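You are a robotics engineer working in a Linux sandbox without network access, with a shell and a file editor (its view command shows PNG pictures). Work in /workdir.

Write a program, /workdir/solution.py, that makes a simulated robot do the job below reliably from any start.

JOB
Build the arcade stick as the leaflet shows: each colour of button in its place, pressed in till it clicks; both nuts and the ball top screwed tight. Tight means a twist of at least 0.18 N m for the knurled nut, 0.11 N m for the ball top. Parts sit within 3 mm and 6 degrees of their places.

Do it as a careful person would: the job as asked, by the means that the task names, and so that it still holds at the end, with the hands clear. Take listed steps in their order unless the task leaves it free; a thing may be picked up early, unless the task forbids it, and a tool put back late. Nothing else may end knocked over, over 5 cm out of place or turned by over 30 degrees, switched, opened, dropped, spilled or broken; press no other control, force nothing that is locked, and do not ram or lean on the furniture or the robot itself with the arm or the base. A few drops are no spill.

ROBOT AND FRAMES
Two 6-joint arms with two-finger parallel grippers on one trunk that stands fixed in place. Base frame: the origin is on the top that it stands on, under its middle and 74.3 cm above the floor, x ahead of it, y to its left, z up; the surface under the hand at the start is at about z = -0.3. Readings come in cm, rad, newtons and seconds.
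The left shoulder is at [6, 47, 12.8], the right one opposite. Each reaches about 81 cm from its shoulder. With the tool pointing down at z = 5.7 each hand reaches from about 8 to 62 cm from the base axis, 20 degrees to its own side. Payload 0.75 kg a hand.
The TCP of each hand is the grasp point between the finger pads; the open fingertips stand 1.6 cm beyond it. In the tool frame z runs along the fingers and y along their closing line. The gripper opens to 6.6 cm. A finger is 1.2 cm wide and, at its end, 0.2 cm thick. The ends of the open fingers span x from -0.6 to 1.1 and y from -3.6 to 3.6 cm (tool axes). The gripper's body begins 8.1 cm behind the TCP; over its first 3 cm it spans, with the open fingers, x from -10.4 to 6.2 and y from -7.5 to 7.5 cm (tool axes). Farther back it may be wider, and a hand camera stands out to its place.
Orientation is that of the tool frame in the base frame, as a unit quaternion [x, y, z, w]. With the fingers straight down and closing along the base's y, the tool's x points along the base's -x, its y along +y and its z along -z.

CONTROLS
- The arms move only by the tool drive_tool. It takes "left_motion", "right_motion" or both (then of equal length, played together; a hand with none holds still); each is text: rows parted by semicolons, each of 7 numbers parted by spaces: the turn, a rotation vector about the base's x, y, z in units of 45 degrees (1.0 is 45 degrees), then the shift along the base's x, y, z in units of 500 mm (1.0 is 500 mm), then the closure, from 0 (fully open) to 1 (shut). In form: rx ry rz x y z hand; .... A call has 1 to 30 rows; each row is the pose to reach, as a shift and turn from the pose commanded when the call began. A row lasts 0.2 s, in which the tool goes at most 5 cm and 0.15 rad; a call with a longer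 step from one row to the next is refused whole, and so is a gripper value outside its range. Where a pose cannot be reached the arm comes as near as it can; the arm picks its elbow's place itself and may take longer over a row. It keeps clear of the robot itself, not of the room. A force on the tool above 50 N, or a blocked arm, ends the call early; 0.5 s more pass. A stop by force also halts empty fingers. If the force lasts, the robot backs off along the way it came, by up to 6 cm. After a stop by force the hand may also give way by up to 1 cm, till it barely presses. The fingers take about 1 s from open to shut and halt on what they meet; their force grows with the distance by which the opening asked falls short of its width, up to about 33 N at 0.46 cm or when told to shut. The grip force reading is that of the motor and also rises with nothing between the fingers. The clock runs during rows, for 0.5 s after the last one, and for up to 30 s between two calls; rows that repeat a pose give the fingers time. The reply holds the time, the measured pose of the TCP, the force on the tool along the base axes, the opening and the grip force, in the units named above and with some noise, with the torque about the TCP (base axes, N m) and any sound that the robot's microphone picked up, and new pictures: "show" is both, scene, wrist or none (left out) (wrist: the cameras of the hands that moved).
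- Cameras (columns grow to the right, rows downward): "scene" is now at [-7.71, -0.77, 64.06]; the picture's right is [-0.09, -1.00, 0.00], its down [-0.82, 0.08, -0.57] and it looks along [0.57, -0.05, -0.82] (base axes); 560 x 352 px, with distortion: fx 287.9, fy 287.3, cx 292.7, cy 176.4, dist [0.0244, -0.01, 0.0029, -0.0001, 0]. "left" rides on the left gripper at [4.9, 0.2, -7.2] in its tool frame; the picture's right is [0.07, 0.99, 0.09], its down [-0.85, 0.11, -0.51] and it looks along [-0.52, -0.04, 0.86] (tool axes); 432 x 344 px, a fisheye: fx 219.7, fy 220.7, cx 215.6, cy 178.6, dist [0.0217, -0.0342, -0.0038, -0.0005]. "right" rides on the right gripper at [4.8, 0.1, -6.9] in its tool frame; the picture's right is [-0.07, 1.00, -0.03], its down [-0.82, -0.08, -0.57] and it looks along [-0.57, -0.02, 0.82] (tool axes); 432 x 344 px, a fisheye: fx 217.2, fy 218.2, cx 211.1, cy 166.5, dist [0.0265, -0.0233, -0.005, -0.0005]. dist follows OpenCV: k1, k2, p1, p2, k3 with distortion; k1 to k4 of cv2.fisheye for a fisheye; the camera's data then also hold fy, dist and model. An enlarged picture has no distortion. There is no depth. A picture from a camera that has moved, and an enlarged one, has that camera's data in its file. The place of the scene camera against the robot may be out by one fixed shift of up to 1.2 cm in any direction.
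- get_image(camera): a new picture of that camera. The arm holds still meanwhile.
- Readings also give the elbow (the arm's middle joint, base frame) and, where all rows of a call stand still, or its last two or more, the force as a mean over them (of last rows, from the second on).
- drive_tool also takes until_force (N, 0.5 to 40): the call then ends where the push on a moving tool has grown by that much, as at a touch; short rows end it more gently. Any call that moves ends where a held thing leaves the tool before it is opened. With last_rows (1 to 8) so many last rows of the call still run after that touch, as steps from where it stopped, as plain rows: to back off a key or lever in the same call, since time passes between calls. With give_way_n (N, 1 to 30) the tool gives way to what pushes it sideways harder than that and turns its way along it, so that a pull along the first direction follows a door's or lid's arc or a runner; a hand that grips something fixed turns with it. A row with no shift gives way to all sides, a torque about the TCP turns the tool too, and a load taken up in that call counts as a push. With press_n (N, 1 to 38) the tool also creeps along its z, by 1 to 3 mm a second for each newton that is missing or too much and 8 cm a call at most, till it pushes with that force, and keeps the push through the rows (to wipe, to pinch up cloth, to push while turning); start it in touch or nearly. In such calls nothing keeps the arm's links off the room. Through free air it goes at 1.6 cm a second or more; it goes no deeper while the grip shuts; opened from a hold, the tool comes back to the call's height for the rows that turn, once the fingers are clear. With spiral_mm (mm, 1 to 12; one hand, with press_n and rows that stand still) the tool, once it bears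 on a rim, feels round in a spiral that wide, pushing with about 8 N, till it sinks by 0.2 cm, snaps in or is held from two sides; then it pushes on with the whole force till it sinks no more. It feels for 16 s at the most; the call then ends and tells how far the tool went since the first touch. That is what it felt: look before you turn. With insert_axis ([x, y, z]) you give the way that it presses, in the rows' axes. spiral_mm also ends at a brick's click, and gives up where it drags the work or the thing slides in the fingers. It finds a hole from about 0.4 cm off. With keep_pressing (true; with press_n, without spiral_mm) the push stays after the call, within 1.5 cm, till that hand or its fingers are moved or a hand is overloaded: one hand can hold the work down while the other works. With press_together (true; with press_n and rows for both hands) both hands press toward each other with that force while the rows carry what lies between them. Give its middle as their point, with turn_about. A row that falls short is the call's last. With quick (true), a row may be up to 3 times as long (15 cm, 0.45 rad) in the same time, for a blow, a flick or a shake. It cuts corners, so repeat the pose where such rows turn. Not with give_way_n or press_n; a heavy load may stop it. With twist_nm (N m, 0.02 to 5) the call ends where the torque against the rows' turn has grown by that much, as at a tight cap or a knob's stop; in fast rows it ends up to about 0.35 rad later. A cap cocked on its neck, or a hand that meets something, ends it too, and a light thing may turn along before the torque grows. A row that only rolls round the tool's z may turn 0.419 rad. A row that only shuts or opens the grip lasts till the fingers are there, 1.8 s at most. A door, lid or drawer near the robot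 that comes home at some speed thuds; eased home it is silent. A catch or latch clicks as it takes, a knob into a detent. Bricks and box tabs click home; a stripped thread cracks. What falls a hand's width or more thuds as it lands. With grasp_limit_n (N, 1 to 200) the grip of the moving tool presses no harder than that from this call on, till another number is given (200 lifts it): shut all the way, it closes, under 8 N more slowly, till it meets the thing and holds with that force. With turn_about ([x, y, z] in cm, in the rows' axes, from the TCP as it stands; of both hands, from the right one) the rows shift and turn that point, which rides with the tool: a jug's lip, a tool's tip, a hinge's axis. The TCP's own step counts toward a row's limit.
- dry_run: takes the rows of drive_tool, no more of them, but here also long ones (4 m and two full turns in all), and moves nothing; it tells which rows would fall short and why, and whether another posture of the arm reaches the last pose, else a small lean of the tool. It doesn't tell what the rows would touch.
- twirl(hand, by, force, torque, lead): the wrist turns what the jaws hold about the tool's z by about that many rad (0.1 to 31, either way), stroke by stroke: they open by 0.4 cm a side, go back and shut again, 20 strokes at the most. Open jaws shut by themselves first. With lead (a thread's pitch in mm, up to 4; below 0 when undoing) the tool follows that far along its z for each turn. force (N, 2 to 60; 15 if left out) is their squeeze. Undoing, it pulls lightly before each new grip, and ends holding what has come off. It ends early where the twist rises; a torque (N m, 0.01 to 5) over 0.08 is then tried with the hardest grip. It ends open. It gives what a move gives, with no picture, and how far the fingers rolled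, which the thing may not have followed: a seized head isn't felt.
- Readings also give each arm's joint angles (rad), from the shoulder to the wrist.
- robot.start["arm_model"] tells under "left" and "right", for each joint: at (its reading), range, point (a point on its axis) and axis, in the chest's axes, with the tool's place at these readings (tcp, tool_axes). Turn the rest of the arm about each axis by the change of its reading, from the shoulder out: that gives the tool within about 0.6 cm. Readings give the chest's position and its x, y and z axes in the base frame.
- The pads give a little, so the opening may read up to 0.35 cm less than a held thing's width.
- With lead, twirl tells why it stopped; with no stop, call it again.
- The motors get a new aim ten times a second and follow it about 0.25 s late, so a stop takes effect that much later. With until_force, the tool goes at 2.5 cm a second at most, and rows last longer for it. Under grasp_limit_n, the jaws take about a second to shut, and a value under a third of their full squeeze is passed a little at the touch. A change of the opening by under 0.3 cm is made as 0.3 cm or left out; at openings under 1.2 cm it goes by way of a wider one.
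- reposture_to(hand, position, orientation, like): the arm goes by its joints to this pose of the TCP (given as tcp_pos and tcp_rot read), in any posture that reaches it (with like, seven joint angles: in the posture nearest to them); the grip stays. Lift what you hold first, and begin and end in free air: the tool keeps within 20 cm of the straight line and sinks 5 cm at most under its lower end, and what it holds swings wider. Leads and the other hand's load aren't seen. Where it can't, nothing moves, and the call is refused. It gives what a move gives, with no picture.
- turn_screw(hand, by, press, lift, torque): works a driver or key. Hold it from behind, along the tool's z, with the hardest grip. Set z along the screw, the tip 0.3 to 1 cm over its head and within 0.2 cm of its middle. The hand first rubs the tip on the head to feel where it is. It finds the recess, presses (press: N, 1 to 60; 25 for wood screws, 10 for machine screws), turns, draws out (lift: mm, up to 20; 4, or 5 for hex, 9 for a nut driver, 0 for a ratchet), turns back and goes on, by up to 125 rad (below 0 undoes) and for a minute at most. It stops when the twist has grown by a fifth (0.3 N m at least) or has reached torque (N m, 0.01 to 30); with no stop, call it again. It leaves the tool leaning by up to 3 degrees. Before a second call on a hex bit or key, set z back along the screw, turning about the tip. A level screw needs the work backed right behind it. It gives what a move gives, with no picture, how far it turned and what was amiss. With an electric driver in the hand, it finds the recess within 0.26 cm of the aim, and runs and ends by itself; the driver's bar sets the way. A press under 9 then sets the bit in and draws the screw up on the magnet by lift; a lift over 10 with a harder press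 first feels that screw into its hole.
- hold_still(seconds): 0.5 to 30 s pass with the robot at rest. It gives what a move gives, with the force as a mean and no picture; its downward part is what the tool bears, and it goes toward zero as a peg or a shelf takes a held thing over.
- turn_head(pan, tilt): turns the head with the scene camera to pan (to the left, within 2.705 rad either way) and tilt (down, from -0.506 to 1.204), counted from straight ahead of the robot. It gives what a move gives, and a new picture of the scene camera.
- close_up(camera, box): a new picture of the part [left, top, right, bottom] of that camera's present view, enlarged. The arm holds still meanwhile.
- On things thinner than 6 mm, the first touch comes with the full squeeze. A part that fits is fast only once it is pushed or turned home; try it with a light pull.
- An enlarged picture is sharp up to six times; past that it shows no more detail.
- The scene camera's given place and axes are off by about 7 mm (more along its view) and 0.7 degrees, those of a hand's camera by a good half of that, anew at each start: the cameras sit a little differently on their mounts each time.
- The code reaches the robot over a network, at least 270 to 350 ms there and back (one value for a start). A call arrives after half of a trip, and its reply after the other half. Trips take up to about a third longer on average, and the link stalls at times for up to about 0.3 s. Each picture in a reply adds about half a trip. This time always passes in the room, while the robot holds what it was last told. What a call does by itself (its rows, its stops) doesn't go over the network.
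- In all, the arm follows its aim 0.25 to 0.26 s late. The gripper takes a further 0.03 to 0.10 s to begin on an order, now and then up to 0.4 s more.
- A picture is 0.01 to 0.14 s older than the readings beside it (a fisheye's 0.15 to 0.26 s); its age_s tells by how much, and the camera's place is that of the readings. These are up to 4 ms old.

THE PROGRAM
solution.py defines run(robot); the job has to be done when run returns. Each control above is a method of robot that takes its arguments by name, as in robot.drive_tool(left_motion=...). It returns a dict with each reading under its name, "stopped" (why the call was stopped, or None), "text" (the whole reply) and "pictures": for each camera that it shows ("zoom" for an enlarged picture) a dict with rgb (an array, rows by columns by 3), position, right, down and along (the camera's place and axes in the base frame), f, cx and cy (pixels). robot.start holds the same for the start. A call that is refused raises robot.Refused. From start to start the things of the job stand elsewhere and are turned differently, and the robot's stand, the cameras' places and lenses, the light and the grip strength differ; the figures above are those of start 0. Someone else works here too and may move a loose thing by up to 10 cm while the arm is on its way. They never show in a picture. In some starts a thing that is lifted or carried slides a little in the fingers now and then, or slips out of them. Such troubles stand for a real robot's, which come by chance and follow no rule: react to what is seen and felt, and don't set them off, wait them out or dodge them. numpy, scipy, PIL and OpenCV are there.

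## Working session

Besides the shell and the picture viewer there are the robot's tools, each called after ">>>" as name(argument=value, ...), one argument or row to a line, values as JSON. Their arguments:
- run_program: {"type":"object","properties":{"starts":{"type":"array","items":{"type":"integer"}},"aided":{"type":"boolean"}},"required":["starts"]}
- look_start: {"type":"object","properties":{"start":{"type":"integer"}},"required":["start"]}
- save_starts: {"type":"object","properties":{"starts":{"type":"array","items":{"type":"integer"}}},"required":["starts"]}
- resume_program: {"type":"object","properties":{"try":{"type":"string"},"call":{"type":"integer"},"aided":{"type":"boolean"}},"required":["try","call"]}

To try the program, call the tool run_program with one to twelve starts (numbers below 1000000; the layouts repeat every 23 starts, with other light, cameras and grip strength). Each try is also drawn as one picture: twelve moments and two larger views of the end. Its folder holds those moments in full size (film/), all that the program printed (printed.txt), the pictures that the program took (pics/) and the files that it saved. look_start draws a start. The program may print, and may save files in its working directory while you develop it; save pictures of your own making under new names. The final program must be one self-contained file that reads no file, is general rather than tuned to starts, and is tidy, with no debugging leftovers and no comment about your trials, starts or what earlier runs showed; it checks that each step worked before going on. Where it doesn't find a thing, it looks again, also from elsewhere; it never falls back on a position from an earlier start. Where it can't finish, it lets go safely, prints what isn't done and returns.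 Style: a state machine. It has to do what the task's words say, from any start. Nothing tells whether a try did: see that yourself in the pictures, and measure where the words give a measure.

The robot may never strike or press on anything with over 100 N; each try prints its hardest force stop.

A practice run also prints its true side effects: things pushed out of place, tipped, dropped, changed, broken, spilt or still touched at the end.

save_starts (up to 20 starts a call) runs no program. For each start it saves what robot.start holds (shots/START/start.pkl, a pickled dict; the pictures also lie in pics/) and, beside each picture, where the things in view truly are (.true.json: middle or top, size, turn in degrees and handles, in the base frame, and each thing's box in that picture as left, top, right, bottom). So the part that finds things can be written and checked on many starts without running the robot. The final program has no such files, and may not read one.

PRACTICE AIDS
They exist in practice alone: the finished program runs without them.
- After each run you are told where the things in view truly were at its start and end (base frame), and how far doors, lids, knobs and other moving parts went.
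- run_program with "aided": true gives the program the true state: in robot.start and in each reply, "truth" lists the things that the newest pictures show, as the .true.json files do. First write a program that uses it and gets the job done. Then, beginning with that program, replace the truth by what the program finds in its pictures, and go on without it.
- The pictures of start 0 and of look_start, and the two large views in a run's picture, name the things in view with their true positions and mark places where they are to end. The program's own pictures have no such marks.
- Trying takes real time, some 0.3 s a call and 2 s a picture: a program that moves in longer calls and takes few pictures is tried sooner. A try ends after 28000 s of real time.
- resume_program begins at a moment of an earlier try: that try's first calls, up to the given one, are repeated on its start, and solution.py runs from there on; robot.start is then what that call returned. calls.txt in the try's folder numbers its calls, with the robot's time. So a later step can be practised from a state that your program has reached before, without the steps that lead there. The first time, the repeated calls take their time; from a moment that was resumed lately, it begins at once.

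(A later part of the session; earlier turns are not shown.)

```bash
cd /workdir && cat src/00_head.py src/10_geometry.py src/20_view.py src/22_shapes.py
```

```text
"""Builds the arcade stick that the leaflet shows."""

import itertools
import math
from dataclasses import dataclass, field

import cv2
import numpy as np
from scipy import ndimage
from scipy.optimize import least_squares, linear_sum_assignment
from scipy.spatial.transform import Rotation
# --------------------------------------------------------------------------
# Geometry: poses are 4 x 4 matrices, lengths are in cm
# --------------------------------------------------------------------------

X, Y, Z = np.eye(3)
DOWN = np.diag([-1.0, 1.0, -1.0])


def unit(v):
    v = np.asarray(v, float)
    return v / np.maximum(np.linalg.norm(v, axis=-1, keepdims=True), 1e-12)


def length(v):
    return float(np.linalg.norm(v))


def wrap(angle, period=2 * math.pi):
    return (angle + period / 2) % period - period / 2


def turn(rotvec):
    return cv2.Rodrigues(np.array(rotvec, float))[0]


def turn_vector(rotation):
    return Rotation.from_matrix(rotation[:3, :3]).as_rotvec()


def turn_between(a, b):
    """The smallest rotation that takes direction a to direction b."""
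    axis = np.cross(unit(a), unit(b))
    return turn(unit(axis) * math.atan2(length(axis), unit(a) @ unit(b)))


def pose(position=(0, 0, 0), rotation=None):
    result = np.eye(4)
    result[:3, 3] = position
    if rotation is not None:
        result[:3, :3] = rotation[:3, :3]
    return result


def upright(position, yaw=0.0):
    return pose(position, turn(Z * yaw))


def inverse(frame):
    return pose(-frame[:3, :3].T @ frame[:3, 3], frame[:3, :3].T)


def carry(frame, points):
    return np.asarray(points, float) @ frame[:3, :3].T + frame[:3, 3]


def shifted(frame, shift):
    return pose(frame[:3, 3] + shift, frame)


def nudged(frame, step):
    """The frame moved by a shift and a turn that are given in its own axes."""
    return frame @ pose(step[:3], turn(step[3:6]))


def step_between(a, b):
    """The step with which nudged() takes frame a to frame b."""
    relative = inverse(a) @ b
    return np.r_[relative[:3, 3], turn_vector(relative)]


def blend(a, b, share):
    return nudged(a, step_between(a, b) * share)


def yaw_of(frame):
    return math.atan2(frame[1, 0], frame[0, 0])


def tilt_of(frame):
    return math.acos(min(1.0, max(-1.0, frame[2, 2])))
# --------------------------------------------------------------------------
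# Pictures
# --------------------------------------------------------------------------

EDGE_LAYERS = 8


class View:
    """A picture with its lens and the pose from which it was taken."""

    def __init__(self, picture):
        self.rgb = np.asarray(picture["rgb"], np.float32)
        self.height, self.width = self.rgb.shape[:2]
        self.focal = np.array([picture["f"], picture.get("fy", picture["f"])], float)
        self.centre = np.array([picture["cx"], picture["cy"]], float) - 0.5
        self.lens = picture.get("model")
        self.dist = np.asarray(picture.get("dist", ()), float)
        axes = np.column_stack([picture["right"], picture["down"], picture["along"]])
        self.told = pose(picture["position"], Rotation.from_matrix(axes).as_matrix())
        self.pose = self.told
        self.clear = np.ones((self.height, self.width), np.uint8)
        smooth = cv2.GaussianBlur(self.rgb, (0, 0), 0.8)
        self.slopes = [cv2.Sobel(smooth, cv2.CV_32F, *order, scale=0.125) for order in ((1, 0), (0, 1))]
        self.grain = max(1.2, 3.2 * float(np.percentile(np.linalg.norm(self.slopes[0], axis=2), 40)))
        self._edge_maps = {}

    def _fisheye_radius(self, angle):
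        return angle * np.polyval([*self.dist[::-1], 1.0], angle**2)

    def _distort(self, flat):
        k1, k2, p1, p2, k3 = self.dist
        x, y = flat[..., 0], flat[..., 1]
        r2 = np.minimum(x * x + y * y, 2.5)
        gain = 1 + r2 * (k1 + r2 * (k2 + r2 * k3))
        return np.stack([x * gain + 2 * p1 * x * y + p2 * (r2 + 2 * x * x),
                         y * gain + 2 * p2 * x * y + p1 * (r2 + 2 * y * y)], -1)

    def project_local(self, points):
        """Pixels of points that are given in the camera's own frame."""
        if self.lens == "fisheye":
            off = np.maximum(np.linalg.norm(points[..., :2], axis=-1), 1e-9)
            angle = np.minimum(np.arctan2(off, points[..., 2]), 1.4)
            flat = points[..., :2] * (self._fisheye_radius(angle) / off)[..., None]
        else:
            flat = points[..., :2] / np.maximum(points[..., 2:], 0.05)
            if self.lens:
                flat = self._distort(flat)
        return flat * self.focal + self.centre

    def project(self, points):
        return self.project_local(carry(inverse(self.pose), points))

    def rays(self, pixels):
        """Directions, in the base frame, in which pixels look."""
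        seen = (np.asarray(pixels, float) - self.centre) / self.focal
        flat = seen
        if self.lens == "fisheye":
            radius = np.maximum(np.linalg.norm(seen, axis=-1, keepdims=True), 1e-9)
            angle = radius
            for _ in range(12):
                angle = np.minimum(angle + radius - self._fisheye_radius(angle), 1.4)
            flat = seen * np.tan(angle) / radius
        elif self.lens:
            for _ in range(6):
                flat = flat + seen - self._distort(flat)
        local = np.concatenate([flat, np.ones_like(flat[..., :1])], -1)
        return unit(local) @ self.pose[:3, :3].T

    def on_level(self, pixels, height):
        """Where the rays of pixels meet the level plane at a height."""
        rays = self.rays(pixels)
        return self.eye + rays * (height - self.eye[2]) / np.minimum(rays[..., 2:], -1e-3)

    @property
    def eye(self):
        return self.pose[:3, 3]

    def sample(self, pixels, image=None):
        """Values of the picture, or of an image like it, on a 2-D grid of pixels."""
        grid = np.asarray(pixels, np.float32)
        source = self.rgb if image is None else image
        return cv2.remap(source, grid[..., 0], grid[..., 1], cv2.INTER_LINEAR,
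                         borderMode=cv2.BORDER_REPLICATE)

    def shows(self, pixels, margin=2):
        """Which pixels lie inside the picture and are not covered by the fingers."""
        limit = np.array([self.width, self.height]) - 1
        inside = np.all((pixels >= margin) & (pixels <= limit - margin), -1)
        if self.lens == "fisheye":
            inside &= np.linalg.norm((pixels - self.centre) / self.focal, axis=-1) < 0.98
        index = np.clip(np.rint(pixels), 0, limit).astype(int)
        return inside & (self.clear[index[..., 1], index[..., 0]] > 0)

    def pixels_per_cm(self, point):
        return self.focal[0] / max(length(point - self.eye), 1.0)

    def cover(self, points, border=3):
        """Marks the picture as covered by the convex body that has these points."""
        local = carry(inverse(self.pose), points)
        if local[:, 2].max() < 0.5:
            return
        local[:, 2] = np.maximum(local[:, 2], 0.5)
        hull = cv2.convexHull(np.rint(self.project_local(local)).astype(np.int32))
        cv2.fillConvexPoly(self.clear, hull, 0)
        cv2.polylines(self.clear, [hull], True, 0, 2 * border)
        self._edge_maps = {}

    def edge_maps(self, stride):
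        """How much of an edge of each slant, and of a warm stripe, lies near each pixel."""
        if stride not in self._edge_maps:
            slants = np.arange(EDGE_LAYERS) * math.pi / EDGE_LAYERS
            across = np.array([np.linalg.norm(self.slopes[0] * math.cos(a) + self.slopes[1] * math.sin(a), axis=2)
                               for a in slants])
            edges = np.maximum(across - np.roll(across, EDGE_LAYERS // 2, axis=0), 0) / (across + 2 * self.grain)
            warm = self.rgb @ WARMTH
            stripes = np.clip((cv2.GaussianBlur(warm, (0, 0), 1.0) - cv2.GaussianBlur(warm, (0, 0), 4.0)) / 15, 0, 1)
            clear = np.pad(self.clear[1:-1, 1:-1], 1)
            self._edge_maps[stride] = np.array([cv2.GaussianBlur(layer * clear, (0, 0), 0.6 * stride) * clear
                                                for layer in (*edges, stripes)])
        return self._edge_maps[stride]
# --------------------------------------------------------------------------
# Shapes: the edges that a thing shows to a camera
# --------------------------------------------------------------------------

EDGE_SPACING = 0.2


class Prism:
    """An upright prism on a rounded rectangle; a bore or a print only has its upper rim."""

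    def __init__(self, half, bottom, top, corner=None, at=(0.0, 0.0), solid=True, stripe=False):
        self.half = np.broadcast_to(np.array(half, float), 2)
        self.corner = self.half[0] if corner is None else corner
        self.bottom, self.top, self.at = bottom, top, np.array(at, float)
        self.solid, self.stripe = solid, stripe
        self.rim, self.along = self._outline()

    def _outline(self):
        core = self.half - self.corner
        arcs = []
        for quarter, signs in enumerate([(1, 1), (-1, 1), (-1, -1), (1, -1)]):
            angles = (quarter + np.linspace(0, 0.999, 16)) * math.pi / 2
            arcs.append(core * signs + self.corner * np.c_[np.cos(angles), np.sin(angles)])
        loop = np.vstack(arcs + [arcs[0][:1]])
        run = np.r_[0, np.cumsum(np.linalg.norm(np.diff(loop, axis=0), axis=1))]
        count = int(np.clip(run[-1] / EDGE_SPACING, 16, 200))
        stops = (np.arange(count) + 0.5) * run[-1] / count

        def at(distances):
            return np.c_[np.interp(distances, run, loop[:, 0]), np.interp(distances, run, loop[:, 1])]

        return at(stops) + self.at, unit(at(stops + 0.02) - at(stops - 0.02))

    def scaled(self, scale):
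        return Prism(self.half * scale, self.bottom * scale, self.top * scale, self.corner * scale,
                     self.at * scale, self.solid, self.stripe)

    def ring(self, height):
        return np.c_[self.rim, np.full(len(self.rim), height)]

    def hull(self):
        return np.vstack([self.ring(self.bottom), self.ring(self.top)])

    def _flat_distance(self, points):
        over = np.abs(points[..., :2] - self.at) - (self.half - self.corner)
        return np.linalg.norm(np.maximum(over, 0), axis=-1) + np.minimum(over.max(-1), 0) - self.corner

    def distance(self, points):
        aside = self._flat_distance(points)
        above = np.maximum(points[..., 2] - self.top, self.bottom - points[..., 2])
        outside = np.hypot(np.maximum(aside, 0), np.maximum(above, 0))
        return outside + np.minimum(np.maximum(aside, above), 0)

    def edges(self, eye):
        """Points on the rims and on the upright outlines, with their directions."""
        along = np.c_[self.along, np.zeros(len(self.rim))]
        if not self.solid:
            return self.ring(self.top), along
        points, directions = [self.hull()], [along, along]
        facing = np.cross(along, eye - self.ring(0))[:, 2]
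        heights = np.arange(self.bottom + EDGE_SPACING, self.top - EDGE_SPACING / 2, EDGE_SPACING)
        for i in np.flatnonzero(facing * np.roll(facing, 1) < 0):
            share = facing[i] / (facing[i] - facing[i - 1])
            foot = self.rim[i] + share * (self.rim[i - 1] - self.rim[i])
            points.append(np.c_[np.tile(foot, (len(heights), 1)), heights])
            directions.append(np.tile(Z, (len(heights), 1)))
        return np.vstack(points), np.vstack(directions)

    def hides(self, points, eye):
        levels = np.array([[self.bottom], [self.top]]) - points[:, 2]
        enter, leave = np.clip(np.sort(levels / (eye[2] - points[:, 2] + 1e-9), axis=0), 0, 1)
        leave = np.minimum(leave, enter + 2 * length(self.half) / length(eye))
        shares = enter[:, None] + (leave - enter)[:, None] * np.linspace(0.03, 1, 9)
        inside = self._flat_distance(points[:, None] + shares[..., None] * (eye - points)[:, None])
        return (leave - enter > 1e-5) & (inside.min(1) < -0.005)


class Sphere:
    """A ball whose middle lies at a height on the upright axis."""

    solid, stripe = True, False

    def __init__(self, radius, height):
        self.radius, self.middle = radius, Z * height
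        self.half, self.top = np.array([radius, radius]), height + radius

    def scaled(self, scale):
        return Sphere(self.radius * scale, self.middle[2] * scale)

    def hull(self):
        heights, angles = np.linspace(-1, 1, 120), np.arange(120) * 2.39996
        spread = np.sqrt(1 - heights**2)
        return self.middle + self.radius * np.c_[spread * np.cos(angles), spread * np.sin(angles), heights]

    def distance(self, points):
        return np.linalg.norm(points - self.middle, axis=-1) - self.radius

    def edges(self, eye):
        sine = min(self.radius / length(eye - self.middle), 0.99)
        facing = turn_between(Z, eye - self.middle)
        angles = np.linspace(0, 2 * math.pi, 64, endpoint=False)
        circle = np.c_[np.cos(angles), np.sin(angles), np.zeros(64)]
        points = self.radius * (circle * math.sqrt(1 - sine**2) + Z * sine)
        return self.middle + points @ facing.T, np.cross(Z, circle) @ facing.T

    def hides(self, points, eye):
        return np.zeros(len(points), bool)


class Shape:
    """A thing made of prisms and spheres."""

    def __init__(self, *pieces):
        self.pieces = pieces
        self.solids = [piece for piece in pieces if piece.solid]
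        self.height = max(piece.top for piece in pieces)
        self.radius = max(np.linalg.norm(piece.hull()[:, :2], axis=1).max() for piece in pieces)
        self.core = max(piece.half.min() for piece in pieces)

    def scaled(self, scale):
        return Shape(*(piece.scaled(scale) for piece in self.pieces))

    def distance(self, points):
        return np.min([piece.distance(points) for piece in self.solids], axis=0)

    def edges(self, eye):
        """Visible edge points, their directions, and which of them are printed stripes."""
        found = [piece.edges(eye) for piece in self.pieces]
        points, along = (np.vstack(arrays) for arrays in zip(*found))
        stripe = np.repeat([piece.stripe for piece in self.pieces], [len(f[0]) for f in found])
        hidden = np.zeros(len(points), bool)
        for piece in self.solids:
            hidden |= piece.hides(points, eye)
        return points[~hidden], along[~hidden], stripe[~hidden]


class Fingers:
    """The two fingers in the tool frame, at a given opening."""

    # Points of one finger: x, the distance outward from its gripping face, z.
    LINES = np.array([[[0.65, 0.0, 1.60], [-0.20, 0.0, 1.60]],
                      [[-0.52, 0.14, 1.51], [-0.93, 0.14, -1.39]],
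                      [[0.85, 0.14, 1.51], [1.43, 1.44, -1.39]]])
    BODY = np.array([[0.85, 0.0, 1.6], [-0.4, 0.0, 1.6], [0.85, 0.12, 1.6], [-0.4, 0.12, 1.6],
                     [3.1, 0.0, -4.3], [-1.1, 0.0, -4.3], [3.1, 2.1, -4.3], [-1.1, 2.1, -4.3],
                     [3.1, 0.0, -6.5], [-1.1, 0.0, -6.5], [3.1, 2.1, -6.5], [-1.1, 2.1, -6.5]])

    def __init__(self, opening):
        self.opening = opening

    def both(self, points):
        return [(points + Y * self.opening / 2) * [1, side, 1] for side in (1, -1)]

    def edges(self, eye):
        counts = (10, 24, 24)
        points = np.vstack([np.linspace(a, b, n) for (a, b), n in zip(self.LINES, counts)])
        along = np.repeat(unit(self.LINES[:, 1] - self.LINES[:, 0]), counts, axis=0)
        points = np.vstack(self.both(points))
        return points, np.vstack([along, along * [1, -1, 1]]), np.zeros(len(points), bool)
```

```bash
cd /workdir && cat src/24_fitting.py src/26_kit.py
```

```text
# --------------------------------------------------------------------------
# Fitting a shape's edges to a picture
# --------------------------------------------------------------------------

WARMTH = np.array([0.6, 0.4, -0.7], np.float32)
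PROFILE_STEP = 0.5


@dataclass
class Fit:
    """A fitted pose, the share of its edges that the picture bears out, and its weight."""

    frame: np.ndarray
    support: float
    count: int
    information: np.ndarray


def outline_in(view, shape, frame):
    """The edge points that the picture shows: places, pixels, normals and stripe marks."""
    to_camera = inverse(view.pose) @ frame
    points, along, stripe = shape.edges(inverse(to_camera)[:3, 3])
    pixels = view.project_local(carry(to_camera, points))
    tangents = unit(view.project_local(carry(to_camera, points + 0.01 * along)) - pixels)
    return points, pixels, tangents[:, ::-1] * [1, -1], stripe


def edge_offsets(view, pixels, normals, stripe, reach, pixels_per_cm):
    """How far along each normal the picture's edge lies, and how clear it is (0 to 1)."""
    offsets = np.arange(-reach - 6, reach + 6.01, PROFILE_STEP)
    grid = pixels[:, None] + normals[:, None] * offsets[None, :, None]
    sideways = (normals[:, ::-1] * [1, -1])[:, None] * min(1.5, 0.07 * pixels_per_cm)
    profile = (view.sample(grid - sideways) + view.sample(grid) + view.sample(grid + sideways)) / 3
    slope = ndimage.gaussian_filter1d(profile, 0.8 / PROFILE_STEP, axis=1, order=1) / PROFILE_STEP
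    strength = np.linalg.norm(slope, axis=2)
    if stripe.any():
        width = np.clip(0.08 * pixels_per_cm, 0.9, 3.0) / PROFILE_STEP
        warm = profile[stripe] @ WARMTH
        strength[stripe] = (ndimage.gaussian_filter1d(warm, width, axis=1)
                            - ndimage.gaussian_filter1d(warm, 1.8 * width, axis=1))
    before, here, after = strength[:, :-2], strength[:, 1:-1], strength[:, 2:]
    offsets = offsets[1:-1]
    peak = (here > before) & (here >= after) & (here > view.grain) & (np.abs(offsets) <= reach)
    merit = np.where(peak, np.sqrt(np.abs(here)) * np.exp(-(offsets / reach) ** 2), 0.0)
    rows, best = np.arange(len(pixels)), merit.argmax(1)
    a, b, c = before[rows, best], here[rows, best], after[rows, best]
    fine = np.clip(0.5 * (a - c) / np.minimum(a - 2 * b + c, -1e-6), -1, 1)
    floor = ndimage.minimum_filter1d(here, int(8 / PROFILE_STEP) + 1, axis=1)[rows, best]
    clarity = np.clip((b - floor) / (1.2 * view.grain) - 0.5, 0, 1) * peak[rows, best]
    return offsets[best] + PROFILE_STEP * fine, clarity


def refine(view, shape, frame, spread, prior=None, reaches=(5, 4, 3, 2, 2)):
    """Draws the shape onto the picture's edges; spread is the doubt about the prior pose."""
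    prior = frame if prior is None else prior
    stiffness = np.diag(1 / np.asarray(spread, float) ** 2)
    for reach in reaches:
        points, pixels, normals, stripe = outline_in(view, shape, frame)
        shown = view.shows(pixels)
        if shown.sum() < 12:
            return Fit(frame, 0.0, 0, np.zeros((6, 6)))
        points, pixels, normals = points[shown], pixels[shown], normals[shown]
        scale = view.pixels_per_cm(carry(frame, points.mean(0)))
        miss, clarity = edge_offsets(view, pixels, normals, stripe[shown], reach, scale)
        moved = [view.project(carry(nudged(frame, step), points)) for step in 1e-4 * np.eye(6)]
        jacobian = ((np.array(moved) - pixels) * normals).sum(2).T / 1e-4
        away, step = step_between(prior, frame), np.zeros(6)
        for width in (0.6, 0.4, 0.3):
            weight = 2 * clarity / (1 + ((miss - jacobian @ step) / (width * reach)) ** 2) ** 2
            information = jacobian.T @ (jacobian * weight[:, None])
            step = np.linalg.solve(information + stiffness, jacobian.T @ (weight * miss) - stiffness @ away)
        frame = nudged(frame, step)
    tolerance = max(0.9, 0.035 * scale)
    borne = clarity * (np.abs(miss - jacobian @ step) < tolerance)
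    return Fit(frame, float(borne.mean()), int(borne.sum()), information)


def best_shifts(view, shape, frame, reach_cm, keep=1, anywhere=False):
    """The shifts in the picture at which the shape's edges fit best, with their merits."""
    points, pixels, normals, stripe = outline_in(view, shape, frame)
    shown = np.flatnonzero(view.shows(pixels) | anywhere)
    if len(shown) < 12:
        return []
    shown = shown[::len(shown) // 200 + 1]
    reach = reach_cm * view.pixels_per_cm(carry(frame, points[shown].mean(0)))
    stride = 1 if reach < 12 else 2 if reach < 36 else 3
    steps = stride * np.arange(-int(reach / stride) - 1, int(reach / stride) + 2)
    shifts = np.stack(np.meshgrid(steps, steps), -1).reshape(-1, 2)
    spots = np.rint(pixels[shown]).astype(int) + shifts[:, None]
    columns, rows = np.clip(spots, 0, [view.width - 1, view.height - 1]).transpose(2, 0, 1)
    slant = np.arctan2(normals[shown, 1], normals[shown, 0])
    layers = np.where(stripe[shown], EDGE_LAYERS, np.rint(slant / math.pi * EDGE_LAYERS) % EDGE_LAYERS)
    merit = view.edge_maps(stride)[layers.astype(int), rows, columns].mean(1).reshape(len(steps), -1)
    peaks = np.flatnonzero(merit == ndimage.maximum_filter(merit, 5))
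    peaks = peaks[np.argsort(-merit.flat[peaks])[:keep]]
    return [(float(merit.flat[i]), shifts[i]) for i in peaks]


def slid(view, frame, anchor, shift, level):
    """The frame moved so that its anchor point shifts by so many pixels."""
    point = carry(frame, anchor)
    pixel = view.project(point) + shift
    if level:
        return shifted(frame, view.on_level(pixel, point[2]) - point)
    return shifted(frame, view.eye + view.rays(pixel) * length(point - view.eye) - point)


def track(view, shape, frame, spread, reach_cm, level=True, anchor=None):
    """Finds the shape near where it is expected."""
    anchor = Z * shape.height * 0.6 if anchor is None else anchor
    shifts = best_shifts(view, shape, frame, reach_cm, keep=2)
    starts = [frame] + [slid(view, frame, anchor, shift, level) for _, shift in shifts]
    return max((refine(view, shape, start, spread, frame) for start in starts), key=lambda fit: fit.support)
# --------------------------------------------------------------------------
# The kit at its nominal size; the case's frame lies in the middle of its panel
# --------------------------------------------------------------------------

UPPER_ROW = [(-1.8, 0.8), (2.8, 2.0), (7.4, 2.0), (12.0, 1.2)]
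SMALL_HOLES = [(7.4, 6.9), (12.0, 6.9)]
LARGE_HOLES = UPPER_ROW + [(x, y - 4.7) for x, y in UPPER_ROW]
WELL = (-10.0, -0.8)
STUDS = [(-10.0, 4.4), (-10.0, -6.0)]
CASE_HEIGHT = 5.2
STUD_HEIGHT = 1.8

PANEL = Shape(Prism((16.0, 9.5), 0, 0, corner=0.6, solid=False),
              Prism(2.59, 0, 0, corner=0.02, at=WELL, solid=False),
              Prism((5.0, 1.1), 0, 0, corner=0.02, at=(-0.5, 7.1), solid=False),
              *(Prism(1.57, 0, 0, at=at, solid=False, stripe=True) for at in SMALL_HOLES),
              *(Prism(1.87, 0, 0, at=at, solid=False, stripe=True) for at in LARGE_HOLES))
CASE_BODY = Shape(Prism((16.0, 9.5), -CASE_HEIGHT, 0, corner=0.6))
CASE_OPENINGS = Shape(Prism(2.59, -1, 0, corner=0.02, at=WELL),
                      *(Prism(1.5, -1, 0, at=at) for at in SMALL_HOLES),
                      *(Prism(1.8, -1, 0, at=at) for at in LARGE_HOLES))


@dataclass(frozen=True, eq=False)
class Kind:
    """A sort of part. Its frame lies in the middle of its foot."""

    name: str
    shape: Shape
    paints: tuple
    width: float  # between the fingers that hold it
    tips: float  # height of their tips over its foot
    period: float = 0.0  # the turn after which it looks the same; 0 if it is round


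def button_shape(body):
    return Shape(Prism(body, 0.1, 2.0), Prism(body + 0.27, 2.0, 2.38), Prism(body - 0.15, 2.38, 2.95))


SMALL_BUTTON = Kind("small button", button_shape(1.12), ("orange", "blue"), 2.8, 1.3)
LARGE_BUTTON = Kind("large button", button_shape(1.42), ("red", "yellow", "green", "plain"), 3.4, 1.3)
STICK = Kind("joystick unit",
             Shape(Prism(2.54, 0, 2.48, corner=0.32), Prism(0.45, 2.48, 7.3), Prism(0.29, 7.3, 8.28)),
             ("plain",), 0.9, 4.6, math.pi / 2)
GATE = Kind("square gate", Shape(Prism(2.5, 0.03, 0.77, corner=0.32), Prism(0.75, 0, 0.78, corner=0.02, solid=False)),
            ("yellow",), 5.0, 0.3, math.pi / 2)
PLATE = Kind("mounting plate",
             Shape(Prism((2.89, 6.68), 0.04, 0.46, corner=0.62), Prism(0.79, 0, 0.47, solid=False),
                   *(Prism(0.37, 0, 0.47, at=(0, y), solid=False) for y in (5.2, -5.2))),
             ("plain",), 5.8, -0.3, math.pi)
NUT = Kind("knurled nut", Shape(Prism(1.22, 0.4, 1.35), Prism(0.33, 0, 1.39, solid=False)), ("plain",), 2.45, 0.3)
WASHER = Kind("dust washer", Shape(Prism(1.89, 0, 0.3), Prism(0.5, 0, 0.3, solid=False)), ("red",), 3.75, -0.3)
SLEEVE = Kind("shaft sleeve", Shape(Prism(0.74, 0, 3.0), Prism(0.49, 0, 3.0, solid=False)), ("black",), 1.48, 1.0)
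BALL = Kind("ball top", Shape(Sphere(1.72, 1.55)), ("red",), 3.44, 0.6)
KINDS = (SMALL_BUTTON, LARGE_BUTTON, STICK, GATE, PLATE, NUT, WASHER, SLEEVE, BALL)

# Heights over the table at which a part's foot may lie: two parts come on a wooden rest.
LEVELS = {PLATE: (1.6, 0.0), WASHER: (1.4, 0.0)}

WELL_DEPTH = 3.3
SHAFT_TOP = 8.3 - WELL_DEPTH


@dataclass(eq=False)
class Step:
    """A part's place in the case, and the heights of its foot where it enters and where it ends."""

    kind: Kind
    paint: str
    place: tuple
    entry: float
    home: float

    def __str__(self):
        paint = self.paint.replace("plain", "white") + " " if len(self.kind.paints) > 1 else ""
        return f"{paint}{self.kind.name}"


def steps_for(paints):
    """The leaflet's steps in their order, given the paints of its ten buttons."""
    kinds = [SMALL_BUTTON] * len(SMALL_HOLES) + [LARGE_BUTTON] * len(LARGE_HOLES)
    return [*(Step(*button, 0.0, -2.0) for button in zip(kinds, paints, SMALL_HOLES + LARGE_HOLES)),
            Step(STICK, "plain", WELL, 0.0, -WELL_DEPTH),
            Step(GATE, "yellow", WELL, SHAFT_TOP, -0.8),
            Step(PLATE, "plain", WELL, SHAFT_TOP, 0.0),
            *(Step(NUT, "plain", stud, STUD_HEIGHT, 0.5) for stud in STUDS),
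            Step(WASHER, "red", WELL, SHAFT_TOP, 0.5),
            Step(SLEEVE, "black", WELL, SHAFT_TOP, 0.8),
            Step(BALL, "red", WELL, SHAFT_TOP, 4.0)]
```

```bash
cd /workdir && cat src/30_kinematics.py src/32_arm.py src/33_head.py src/34_room.py
```

```text
# --------------------------------------------------------------------------
# Kinematics of one arm
# --------------------------------------------------------------------------

MOVING_JOINTS = [0, 1, 3, 4, 5, 6]
STRAIGHTEST_ELBOW = 0.3


class Kinematics:
    """The chain of an arm, from the model that the robot gives."""

    def __init__(self, model, chest):
        self.rest = np.array(model["at"])[MOVING_JOINTS]
        self.limits = np.array(model["range"])[MOVING_JOINTS]
        self.points = np.array(model["point"])[MOVING_JOINTS] + chest
        self.axes = unit(np.array(model["axis"])[MOVING_JOINTS])
        axes = Rotation.from_matrix(np.array(model["tool_axes"]).T).as_matrix()
        self.tool = pose(np.array(model["tcp"]) + chest, axes)
        self.shoulder = self.points[1]
        self.upper = length(self.points[2] - self.points[1])
        self.fore = length(self.points[4] - self.points[2])
        self.wrist = carry(inverse(self.tool), self.points[4])

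    def chain(self, joints):
        """The tool's pose, and a point on each joint's axis with its direction."""
        frame, points, axes = np.eye(4), np.empty((6, 3)), np.empty((6, 3))
        for i, angle in enumerate(joints - self.rest):
            points[i] = frame[:3, :3] @ self.points[i] + frame[:3, 3]
            axes[i] = frame[:3, :3] @ self.axes[i]
            rotation = turn(self.axes[i] * angle)
            frame = frame @ pose(self.points[i] - rotation @ self.points[i], rotation)
        return frame @ self.tool, points, axes

    def forward(self, joints):
        return self.chain(joints)[0]

    def jacobian(self, joints):
        tool, points, axes = self.chain(joints)
        return tool, np.hstack([np.cross(axes, tool[:3, 3] - points), axes]).T

    def solve(self, target, seed):
        """Joint angles near the seed that bring the tool to the target, or None."""
        joints = np.array(seed, float)
        for _ in range(40):
            tool, jacobian = self.jacobian(joints)
            miss = np.r_[target[:3, 3] - tool[:3, 3], turn_vector(target[:3, :3] @ tool[:3, :3].T)]
            if length(miss[:3]) < 1e-3 and length(miss[3:]) < 1e-4:
                return joints
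            step = np.linalg.lstsq(jacobian, miss, rcond=1e-6)[0]
            joints += step / max(1.0, np.abs(step).max() / 0.4)
            joints[2] = max(joints[2], 0.02)
        return None

    def reach(self, target):
        """Joint angles with the elbow up that reach the target within their limits, or None."""
        wrist = carry(target, self.wrist) - self.shoulder
        cosine = (wrist @ wrist - self.upper**2 - self.fore**2) / (2 * self.upper * self.fore)
        if not -0.97 < cosine < math.cos(STRAIGHTEST_ELBOW):
            return None
        elbow = math.acos(cosine)
        bearing = math.atan2(wrist[1], wrist[0])
        shoulder = math.atan2(length(wrist[:2]), wrist[2]) - elbow / 2
        roll = wrap(bearing - math.atan2(-target[0, 1], target[1, 1]))
        seed = [bearing * np.sign(self.axes[0, 2]), shoulder, elbow, 0.0, math.pi - shoulder - elbow,
                roll * np.sign(self.axes[5] @ self.tool[:3, 2])]
        joints = self.solve(target, seed)
        if joints is None or abs(joints[3]) > 1.2 or joints[4] < 0.3:
            return None
        inside = np.all((joints > self.limits[:, 0] + 0.12) & (joints < self.limits[:, 1] - 0.12))
        return joints if inside else None
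# --------------------------------------------------------------------------
# Driving an arm whose joints stick and whose readings are offset
# --------------------------------------------------------------------------

FULL_OPENING = 6.6
FINGERTIP = 1.6
ROW_SHIFT, ROW_TURN = 3.0, 0.1


class Setback(Exception):
    """A step did not work out."""


class Link:
    """The robot and its newest readings."""

    def __init__(self, robot):
        self.robot = robot
        self.readings = dict(robot.start)

    def call(self, control, **arguments):
        try:
            reply = getattr(self.robot, control)(**arguments)
        except self.robot.Refused as refusal:
            raise Setback(f"{control} was refused: {refusal}") from refusal
        self.readings.update(reply)
        return reply

    def close_up(self, camera, middle, half, size):
        """An enlarged picture about a pixel; the box is kept inside the camera's picture."""
        half = np.minimum(half, np.array(size) / 2)
        middle = np.clip(middle, half, np.array(size) - half)
        box = [int(round(edge)) for edge in (*(middle - half), *(middle + half))]
        return View(self.call("close_up", camera=camera, box=box)["pictures"]["zoom"])


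class Arm:
    """One arm. Poses and postures are true ones, unless they are named as told."""

    def __init__(self, link, side):
        self.link, self.side = link, side
        start = link.readings
        self.chain = Kinematics(start["arm_model"][side], start["chest position"])
        self.offsets, self.mount_error, self.slack = np.zeros((3, 6))
        self.closure = float(np.clip(1 - self.opening / FULL_OPENING, 0, 1))
        self.lens = View(start["pictures"][side])
        self.told_mount = inverse(self.told) @ self.lens.told

    def _read(self, name):
        return np.array(self.link.readings[f"{self.side}_{name}"], float)

    @property
    def told(self):
        return pose(self._read("tcp_pos"), Rotation.from_quat(self._read("tcp_rot")).as_matrix())

    @property
    def joints(self):
        coarse = self._read("joint angles")[MOVING_JOINTS]
        fine = self.chain.solve(self.told, coarse)
        return coarse if fine is None else fine

    @property
    def posture(self):
        return self.joints + self.offsets

    @property
    def tool(self):
        return self.chain.forward(self.posture)

    @property
    def mount(self):
        return nudged(self.told_mount, self.mount_error)

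    @property
    def opening(self):
        return float(self._read("gripper_width"))

    @property
    def force(self):
        return self._read("ft_force")

    def bearing(self, point):
        return math.atan2(point[1] - self.chain.shoulder[1], point[0] - self.chain.shoulder[0])

    def look(self, point=None, half_angle=0.55):
        """An enlarged picture of the hand's camera about a point, or about the fingertips."""
        point = carry(self.tool, Z * FINGERTIP) if point is None else point
        middle = self.lens.project_local(carry(inverse(self.tool @ self.mount), point))
        half = np.full(2, min(half_angle * self.lens.focal[0], self.lens.height / 2))
        return self.place(self.link.close_up(self.side, middle, half, (self.lens.width, self.lens.height)))

    def place(self, view):
        """Gives a picture of the hand's camera its true pose, and marks the fingers in it."""
        tool = self.tool
        view.pose = nudged(tool @ inverse(self.told) @ view.told, self.mount_error)
        for finger in Fingers(self.opening).both(Fingers.BODY):
            view.cover(carry(tool, finger))
        return view

    def dead_band(self, posture):
        """How far each joint's aim must lead before the joint follows."""
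        out = length((self.chain.forward(posture)[:3, 3] - self.chain.shoulder)[:2])
        return np.array([2.2, 6.5 + 0.265 * out, 8.0, 2.2, 3.0, 2.0]) * 1e-3

    def _aims(self, path):
        """Aims for told joint angles along a path, which lead each joint by its dead band."""
        headings, anchor = np.zeros_like(path), self.joints
        for row, joints in enumerate(path):
            moved = np.abs(joints - anchor) > 0.0012
            headings[row] = np.sign(joints - anchor) * moved
            anchor = np.where(moved, joints, anchor)
        for row in range(len(path) - 2, -1, -1):
            headings[row] = np.where(headings[row] == 0, headings[row + 1], headings[row])
        aims, slack = [], self.slack
        for joints, heading in zip(path, headings):
            slack = np.where(heading == 0, slack, heading * self.dead_band(joints))
            aims.append(joints + slack)
        return aims

    def _send(self, poses, **options):
        """Drives from the first of these commanded poses through the others."""
        route = [poses[0]]
        for goal in poses[1:]:
            last = route[-1]
            step = step_between(last, goal)
            pieces = int(max(length(step[:3]) / 4.8, length(step[3:]) / 0.14)) + 1
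            route += [blend(last, goal, (i + 1) / pieces) for i in range(pieces)]
        for first in range(0, len(route) - 1, 30):
            origin = route[first]
            rows = [(*(turn_vector(goal[:3, :3] @ origin[:3, :3].T) / (math.pi / 4)),
                     *((goal[:3, 3] - origin[:3, 3]) / 50), self.closure)
                    for goal in route[first + 1:first + 31]]
            motion = "; ".join(" ".join(f"{value:.6f}" for value in row) for row in rows)
            reply = self.link.call("drive_tool", **{f"{self.side}_motion": motion}, **options)
            if reply["stopped"]:
                break
        return reply

    def follow(self, path, **options):
        """Moves through postures, one for each row."""
        before = self.joints
        path = np.array(path) - self.offsets
        aims = self._aims(path)
        reply = self._send([self.chain.forward(aim) for aim in [before + self.slack] + aims], **options)
        after = self.joints
        band = self.dead_band(after)
        moved = np.abs(after - before) > 0.006
        self.slack = np.clip(aims[-1] - np.where(moved, path[-1], after), -band, band)
        if reply["stopped"]:
            self.slack = np.zeros(6)
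        return reply

    def line(self, start, goal, step=ROW_SHIFT):
        """Postures that take the tool straight from a posture to a pose, and slow at the end."""
        origin = self.chain.forward(start)
        way = step_between(origin, goal)
        path = [start]
        for share in eased(max(length(way[:3]), length(way[3:]) * ROW_SHIFT / ROW_TURN), step):
            path.append(self.chain.solve(blend(origin, goal, share), path[-1]))
            if path[-1] is None:
                raise Setback("a straight move leaves the arm's reach")
        return path[1:]

    def swing(self, start, goal):
        """Postures that turn the joints evenly from one posture to another."""
        poses = [self.chain.forward(start + (goal - start) * share) for share in np.linspace(0, 1, 5)]
        steps = [step_between(a, b) for a, b in zip(poses, poses[1:])]
        rows = int(sum(max(length(s[:3]) / ROW_SHIFT, length(s[3:]) / ROW_TURN) for s in steps) / 1.3) + 1
        return [start + (goal - start) * (row + 1) / rows for row in range(rows)]

    def move(self, goal, step=ROW_SHIFT, **options):
        return self.follow(self.line(self.posture, goal, step), **options)

    def stay(self, rows=1, **options):
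        return self._send([np.eye(4)] * (rows + 1), **options)

    def grip(self, opening, rows=1, **options):
        self.closure = float(np.clip(1 - opening / FULL_OPENING, 0, 1))
        return self.stay(rows, **options)


def eased(distance, step):
    """Shares of a way, row by row, with ever shorter steps toward its end."""
    left, stride = [0.0, 0.0], min(0.02, step)
    while left[-1] + stride < distance:
        left.append(left[-1] + stride)
        stride = min(5 * stride, step)
    return 1 - np.array(left[::-1]) / max(distance, 1e-9)
class Head:
    """The head with the scene camera."""

    def __init__(self, link):
        self.link = link
        self.whole = View(link.readings["pictures"]["scene"])
        self.shift, self.twist = np.zeros(3), np.eye(3)

    def place(self, view):
        view.pose = pose(view.told[:3, 3] + self.shift, view.told[:3, :3] @ self.twist)
        return view

    def correct(self, view, true_pose):
        """Learns the camera's error from a picture whose true pose is known."""
        self.shift, self.twist = true_pose[:3, 3] - view.told[:3, 3], view.told[:3, :3].T @ true_pose[:3, :3]
        self.place(self.whole)

    def turn(self, pan, tilt):
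        self.whole = self.place(View(self.link.call("turn_head", pan=pan, tilt=tilt)["pictures"]["scene"]))
        return self.whole

    def zoom(self, pixels, margin=1.0):
        """An enlarged picture that holds these pixels."""
        size = np.array([self.whole.width, self.whole.height])
        low, high = pixels.min(0), pixels.max(0)
        return self.place(self.link.close_up("scene", (low + high) / 2,
                                             size * max(*((high - low) / size * margin), 1 / 7) / 2, size))

    def look(self, points):
        """An enlarged picture that holds these points; the head turns to them if it has to."""
        if not self.whole.shows(self.whole.project(points), margin=10).all():
            way = points.mean(0) - self.whole.eye
            self.turn(float(np.clip(math.atan2(way[1], way[0] + 15), -1.2, 1.2)),
                      float(np.clip(math.atan2(-way[2], length(way[:2])), 0.3, 1.2)))
        return self.zoom(self.whole.project(points))
# --------------------------------------------------------------------------
# Keeping clear of things
# --------------------------------------------------------------------------


def grid(xs, ys, zs, radius):
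    return np.array([(*point, radius) for point in itertools.product(xs, ys, zs)], float)


# Balls (x, y, z, radius) in the tool frame: the rail, the body, the bracket and the camera.
HAND = np.vstack([grid((-1.0, 2.0), (-6.2, -3.1, 0, 3.1, 6.2), (-9.4,), 1.6),
                  grid((0.3,), (0,), (-12.5, -16.0, -20.0), 3.8),
                  grid((-8.6,), (-1, 1), (-11.5, -13.5), 2.4),
                  grid((-5.0,), (0,), (-13.5,), 2.4),
                  grid((5.4,), (0,), (-7.8,), 1.4)])
TRUNK = Shape(Prism(5.4, -1.0, 3.5), Prism((3.0, 2.6), 0.0, 45.0, corner=1.0, at=(-0.5, 0.0)))
ARM_BASE = Shape(Prism(10.0, -1.0, 1.0), Prism(7.5, -1.0, 8.5), Prism(6.0, 0.0, 17.0))


def finger_balls(opening):
    """Points all over the two fingers, as balls without size."""
    tip, root, back = Fingers.BODY.reshape(3, 4, 3)
    layers = np.array([tip + (root - tip) * share for share in (0, 0.15, 0.3, 0.5, 0.75, 1)] + [back])
    points = np.vstack([*layers, (layers[:, 2] + layers[:, 3]) / 2])
    points = np.vstack(Fingers(opening).both(points))
    return np.c_[points, np.zeros(len(points))]


def arm_balls(arm, posture, load):
    """Balls that make up the forearm, the hand, and the load that rides with the tool."""
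    tool, joints, _ = arm.chain.chain(posture)
    hand = np.vstack([HAND, load])
    forearm = np.linspace(joints[2], joints[4], 7)[:-1]
    return np.vstack([carry(tool, hand[:, :3]), forearm]), np.r_[hand[:, 3], np.full(6, 3.2)]


def clearance(balls, obstacles):
    """The least gap between balls and obstacles, which are pairs of a shape and its pose."""
    points, radii = balls
    least = 5.0
    for shape, frame in obstacles:
        local = carry(inverse(frame), points)
        near = (np.linalg.norm(local[:, :2], axis=1) - radii < shape.radius + least) \
            & (local[:, 2] - radii < shape.height + least)
        if near.any():
            least = min(least, float((shape.distance(local[near]) - radii[near]).min()))
    return least
```

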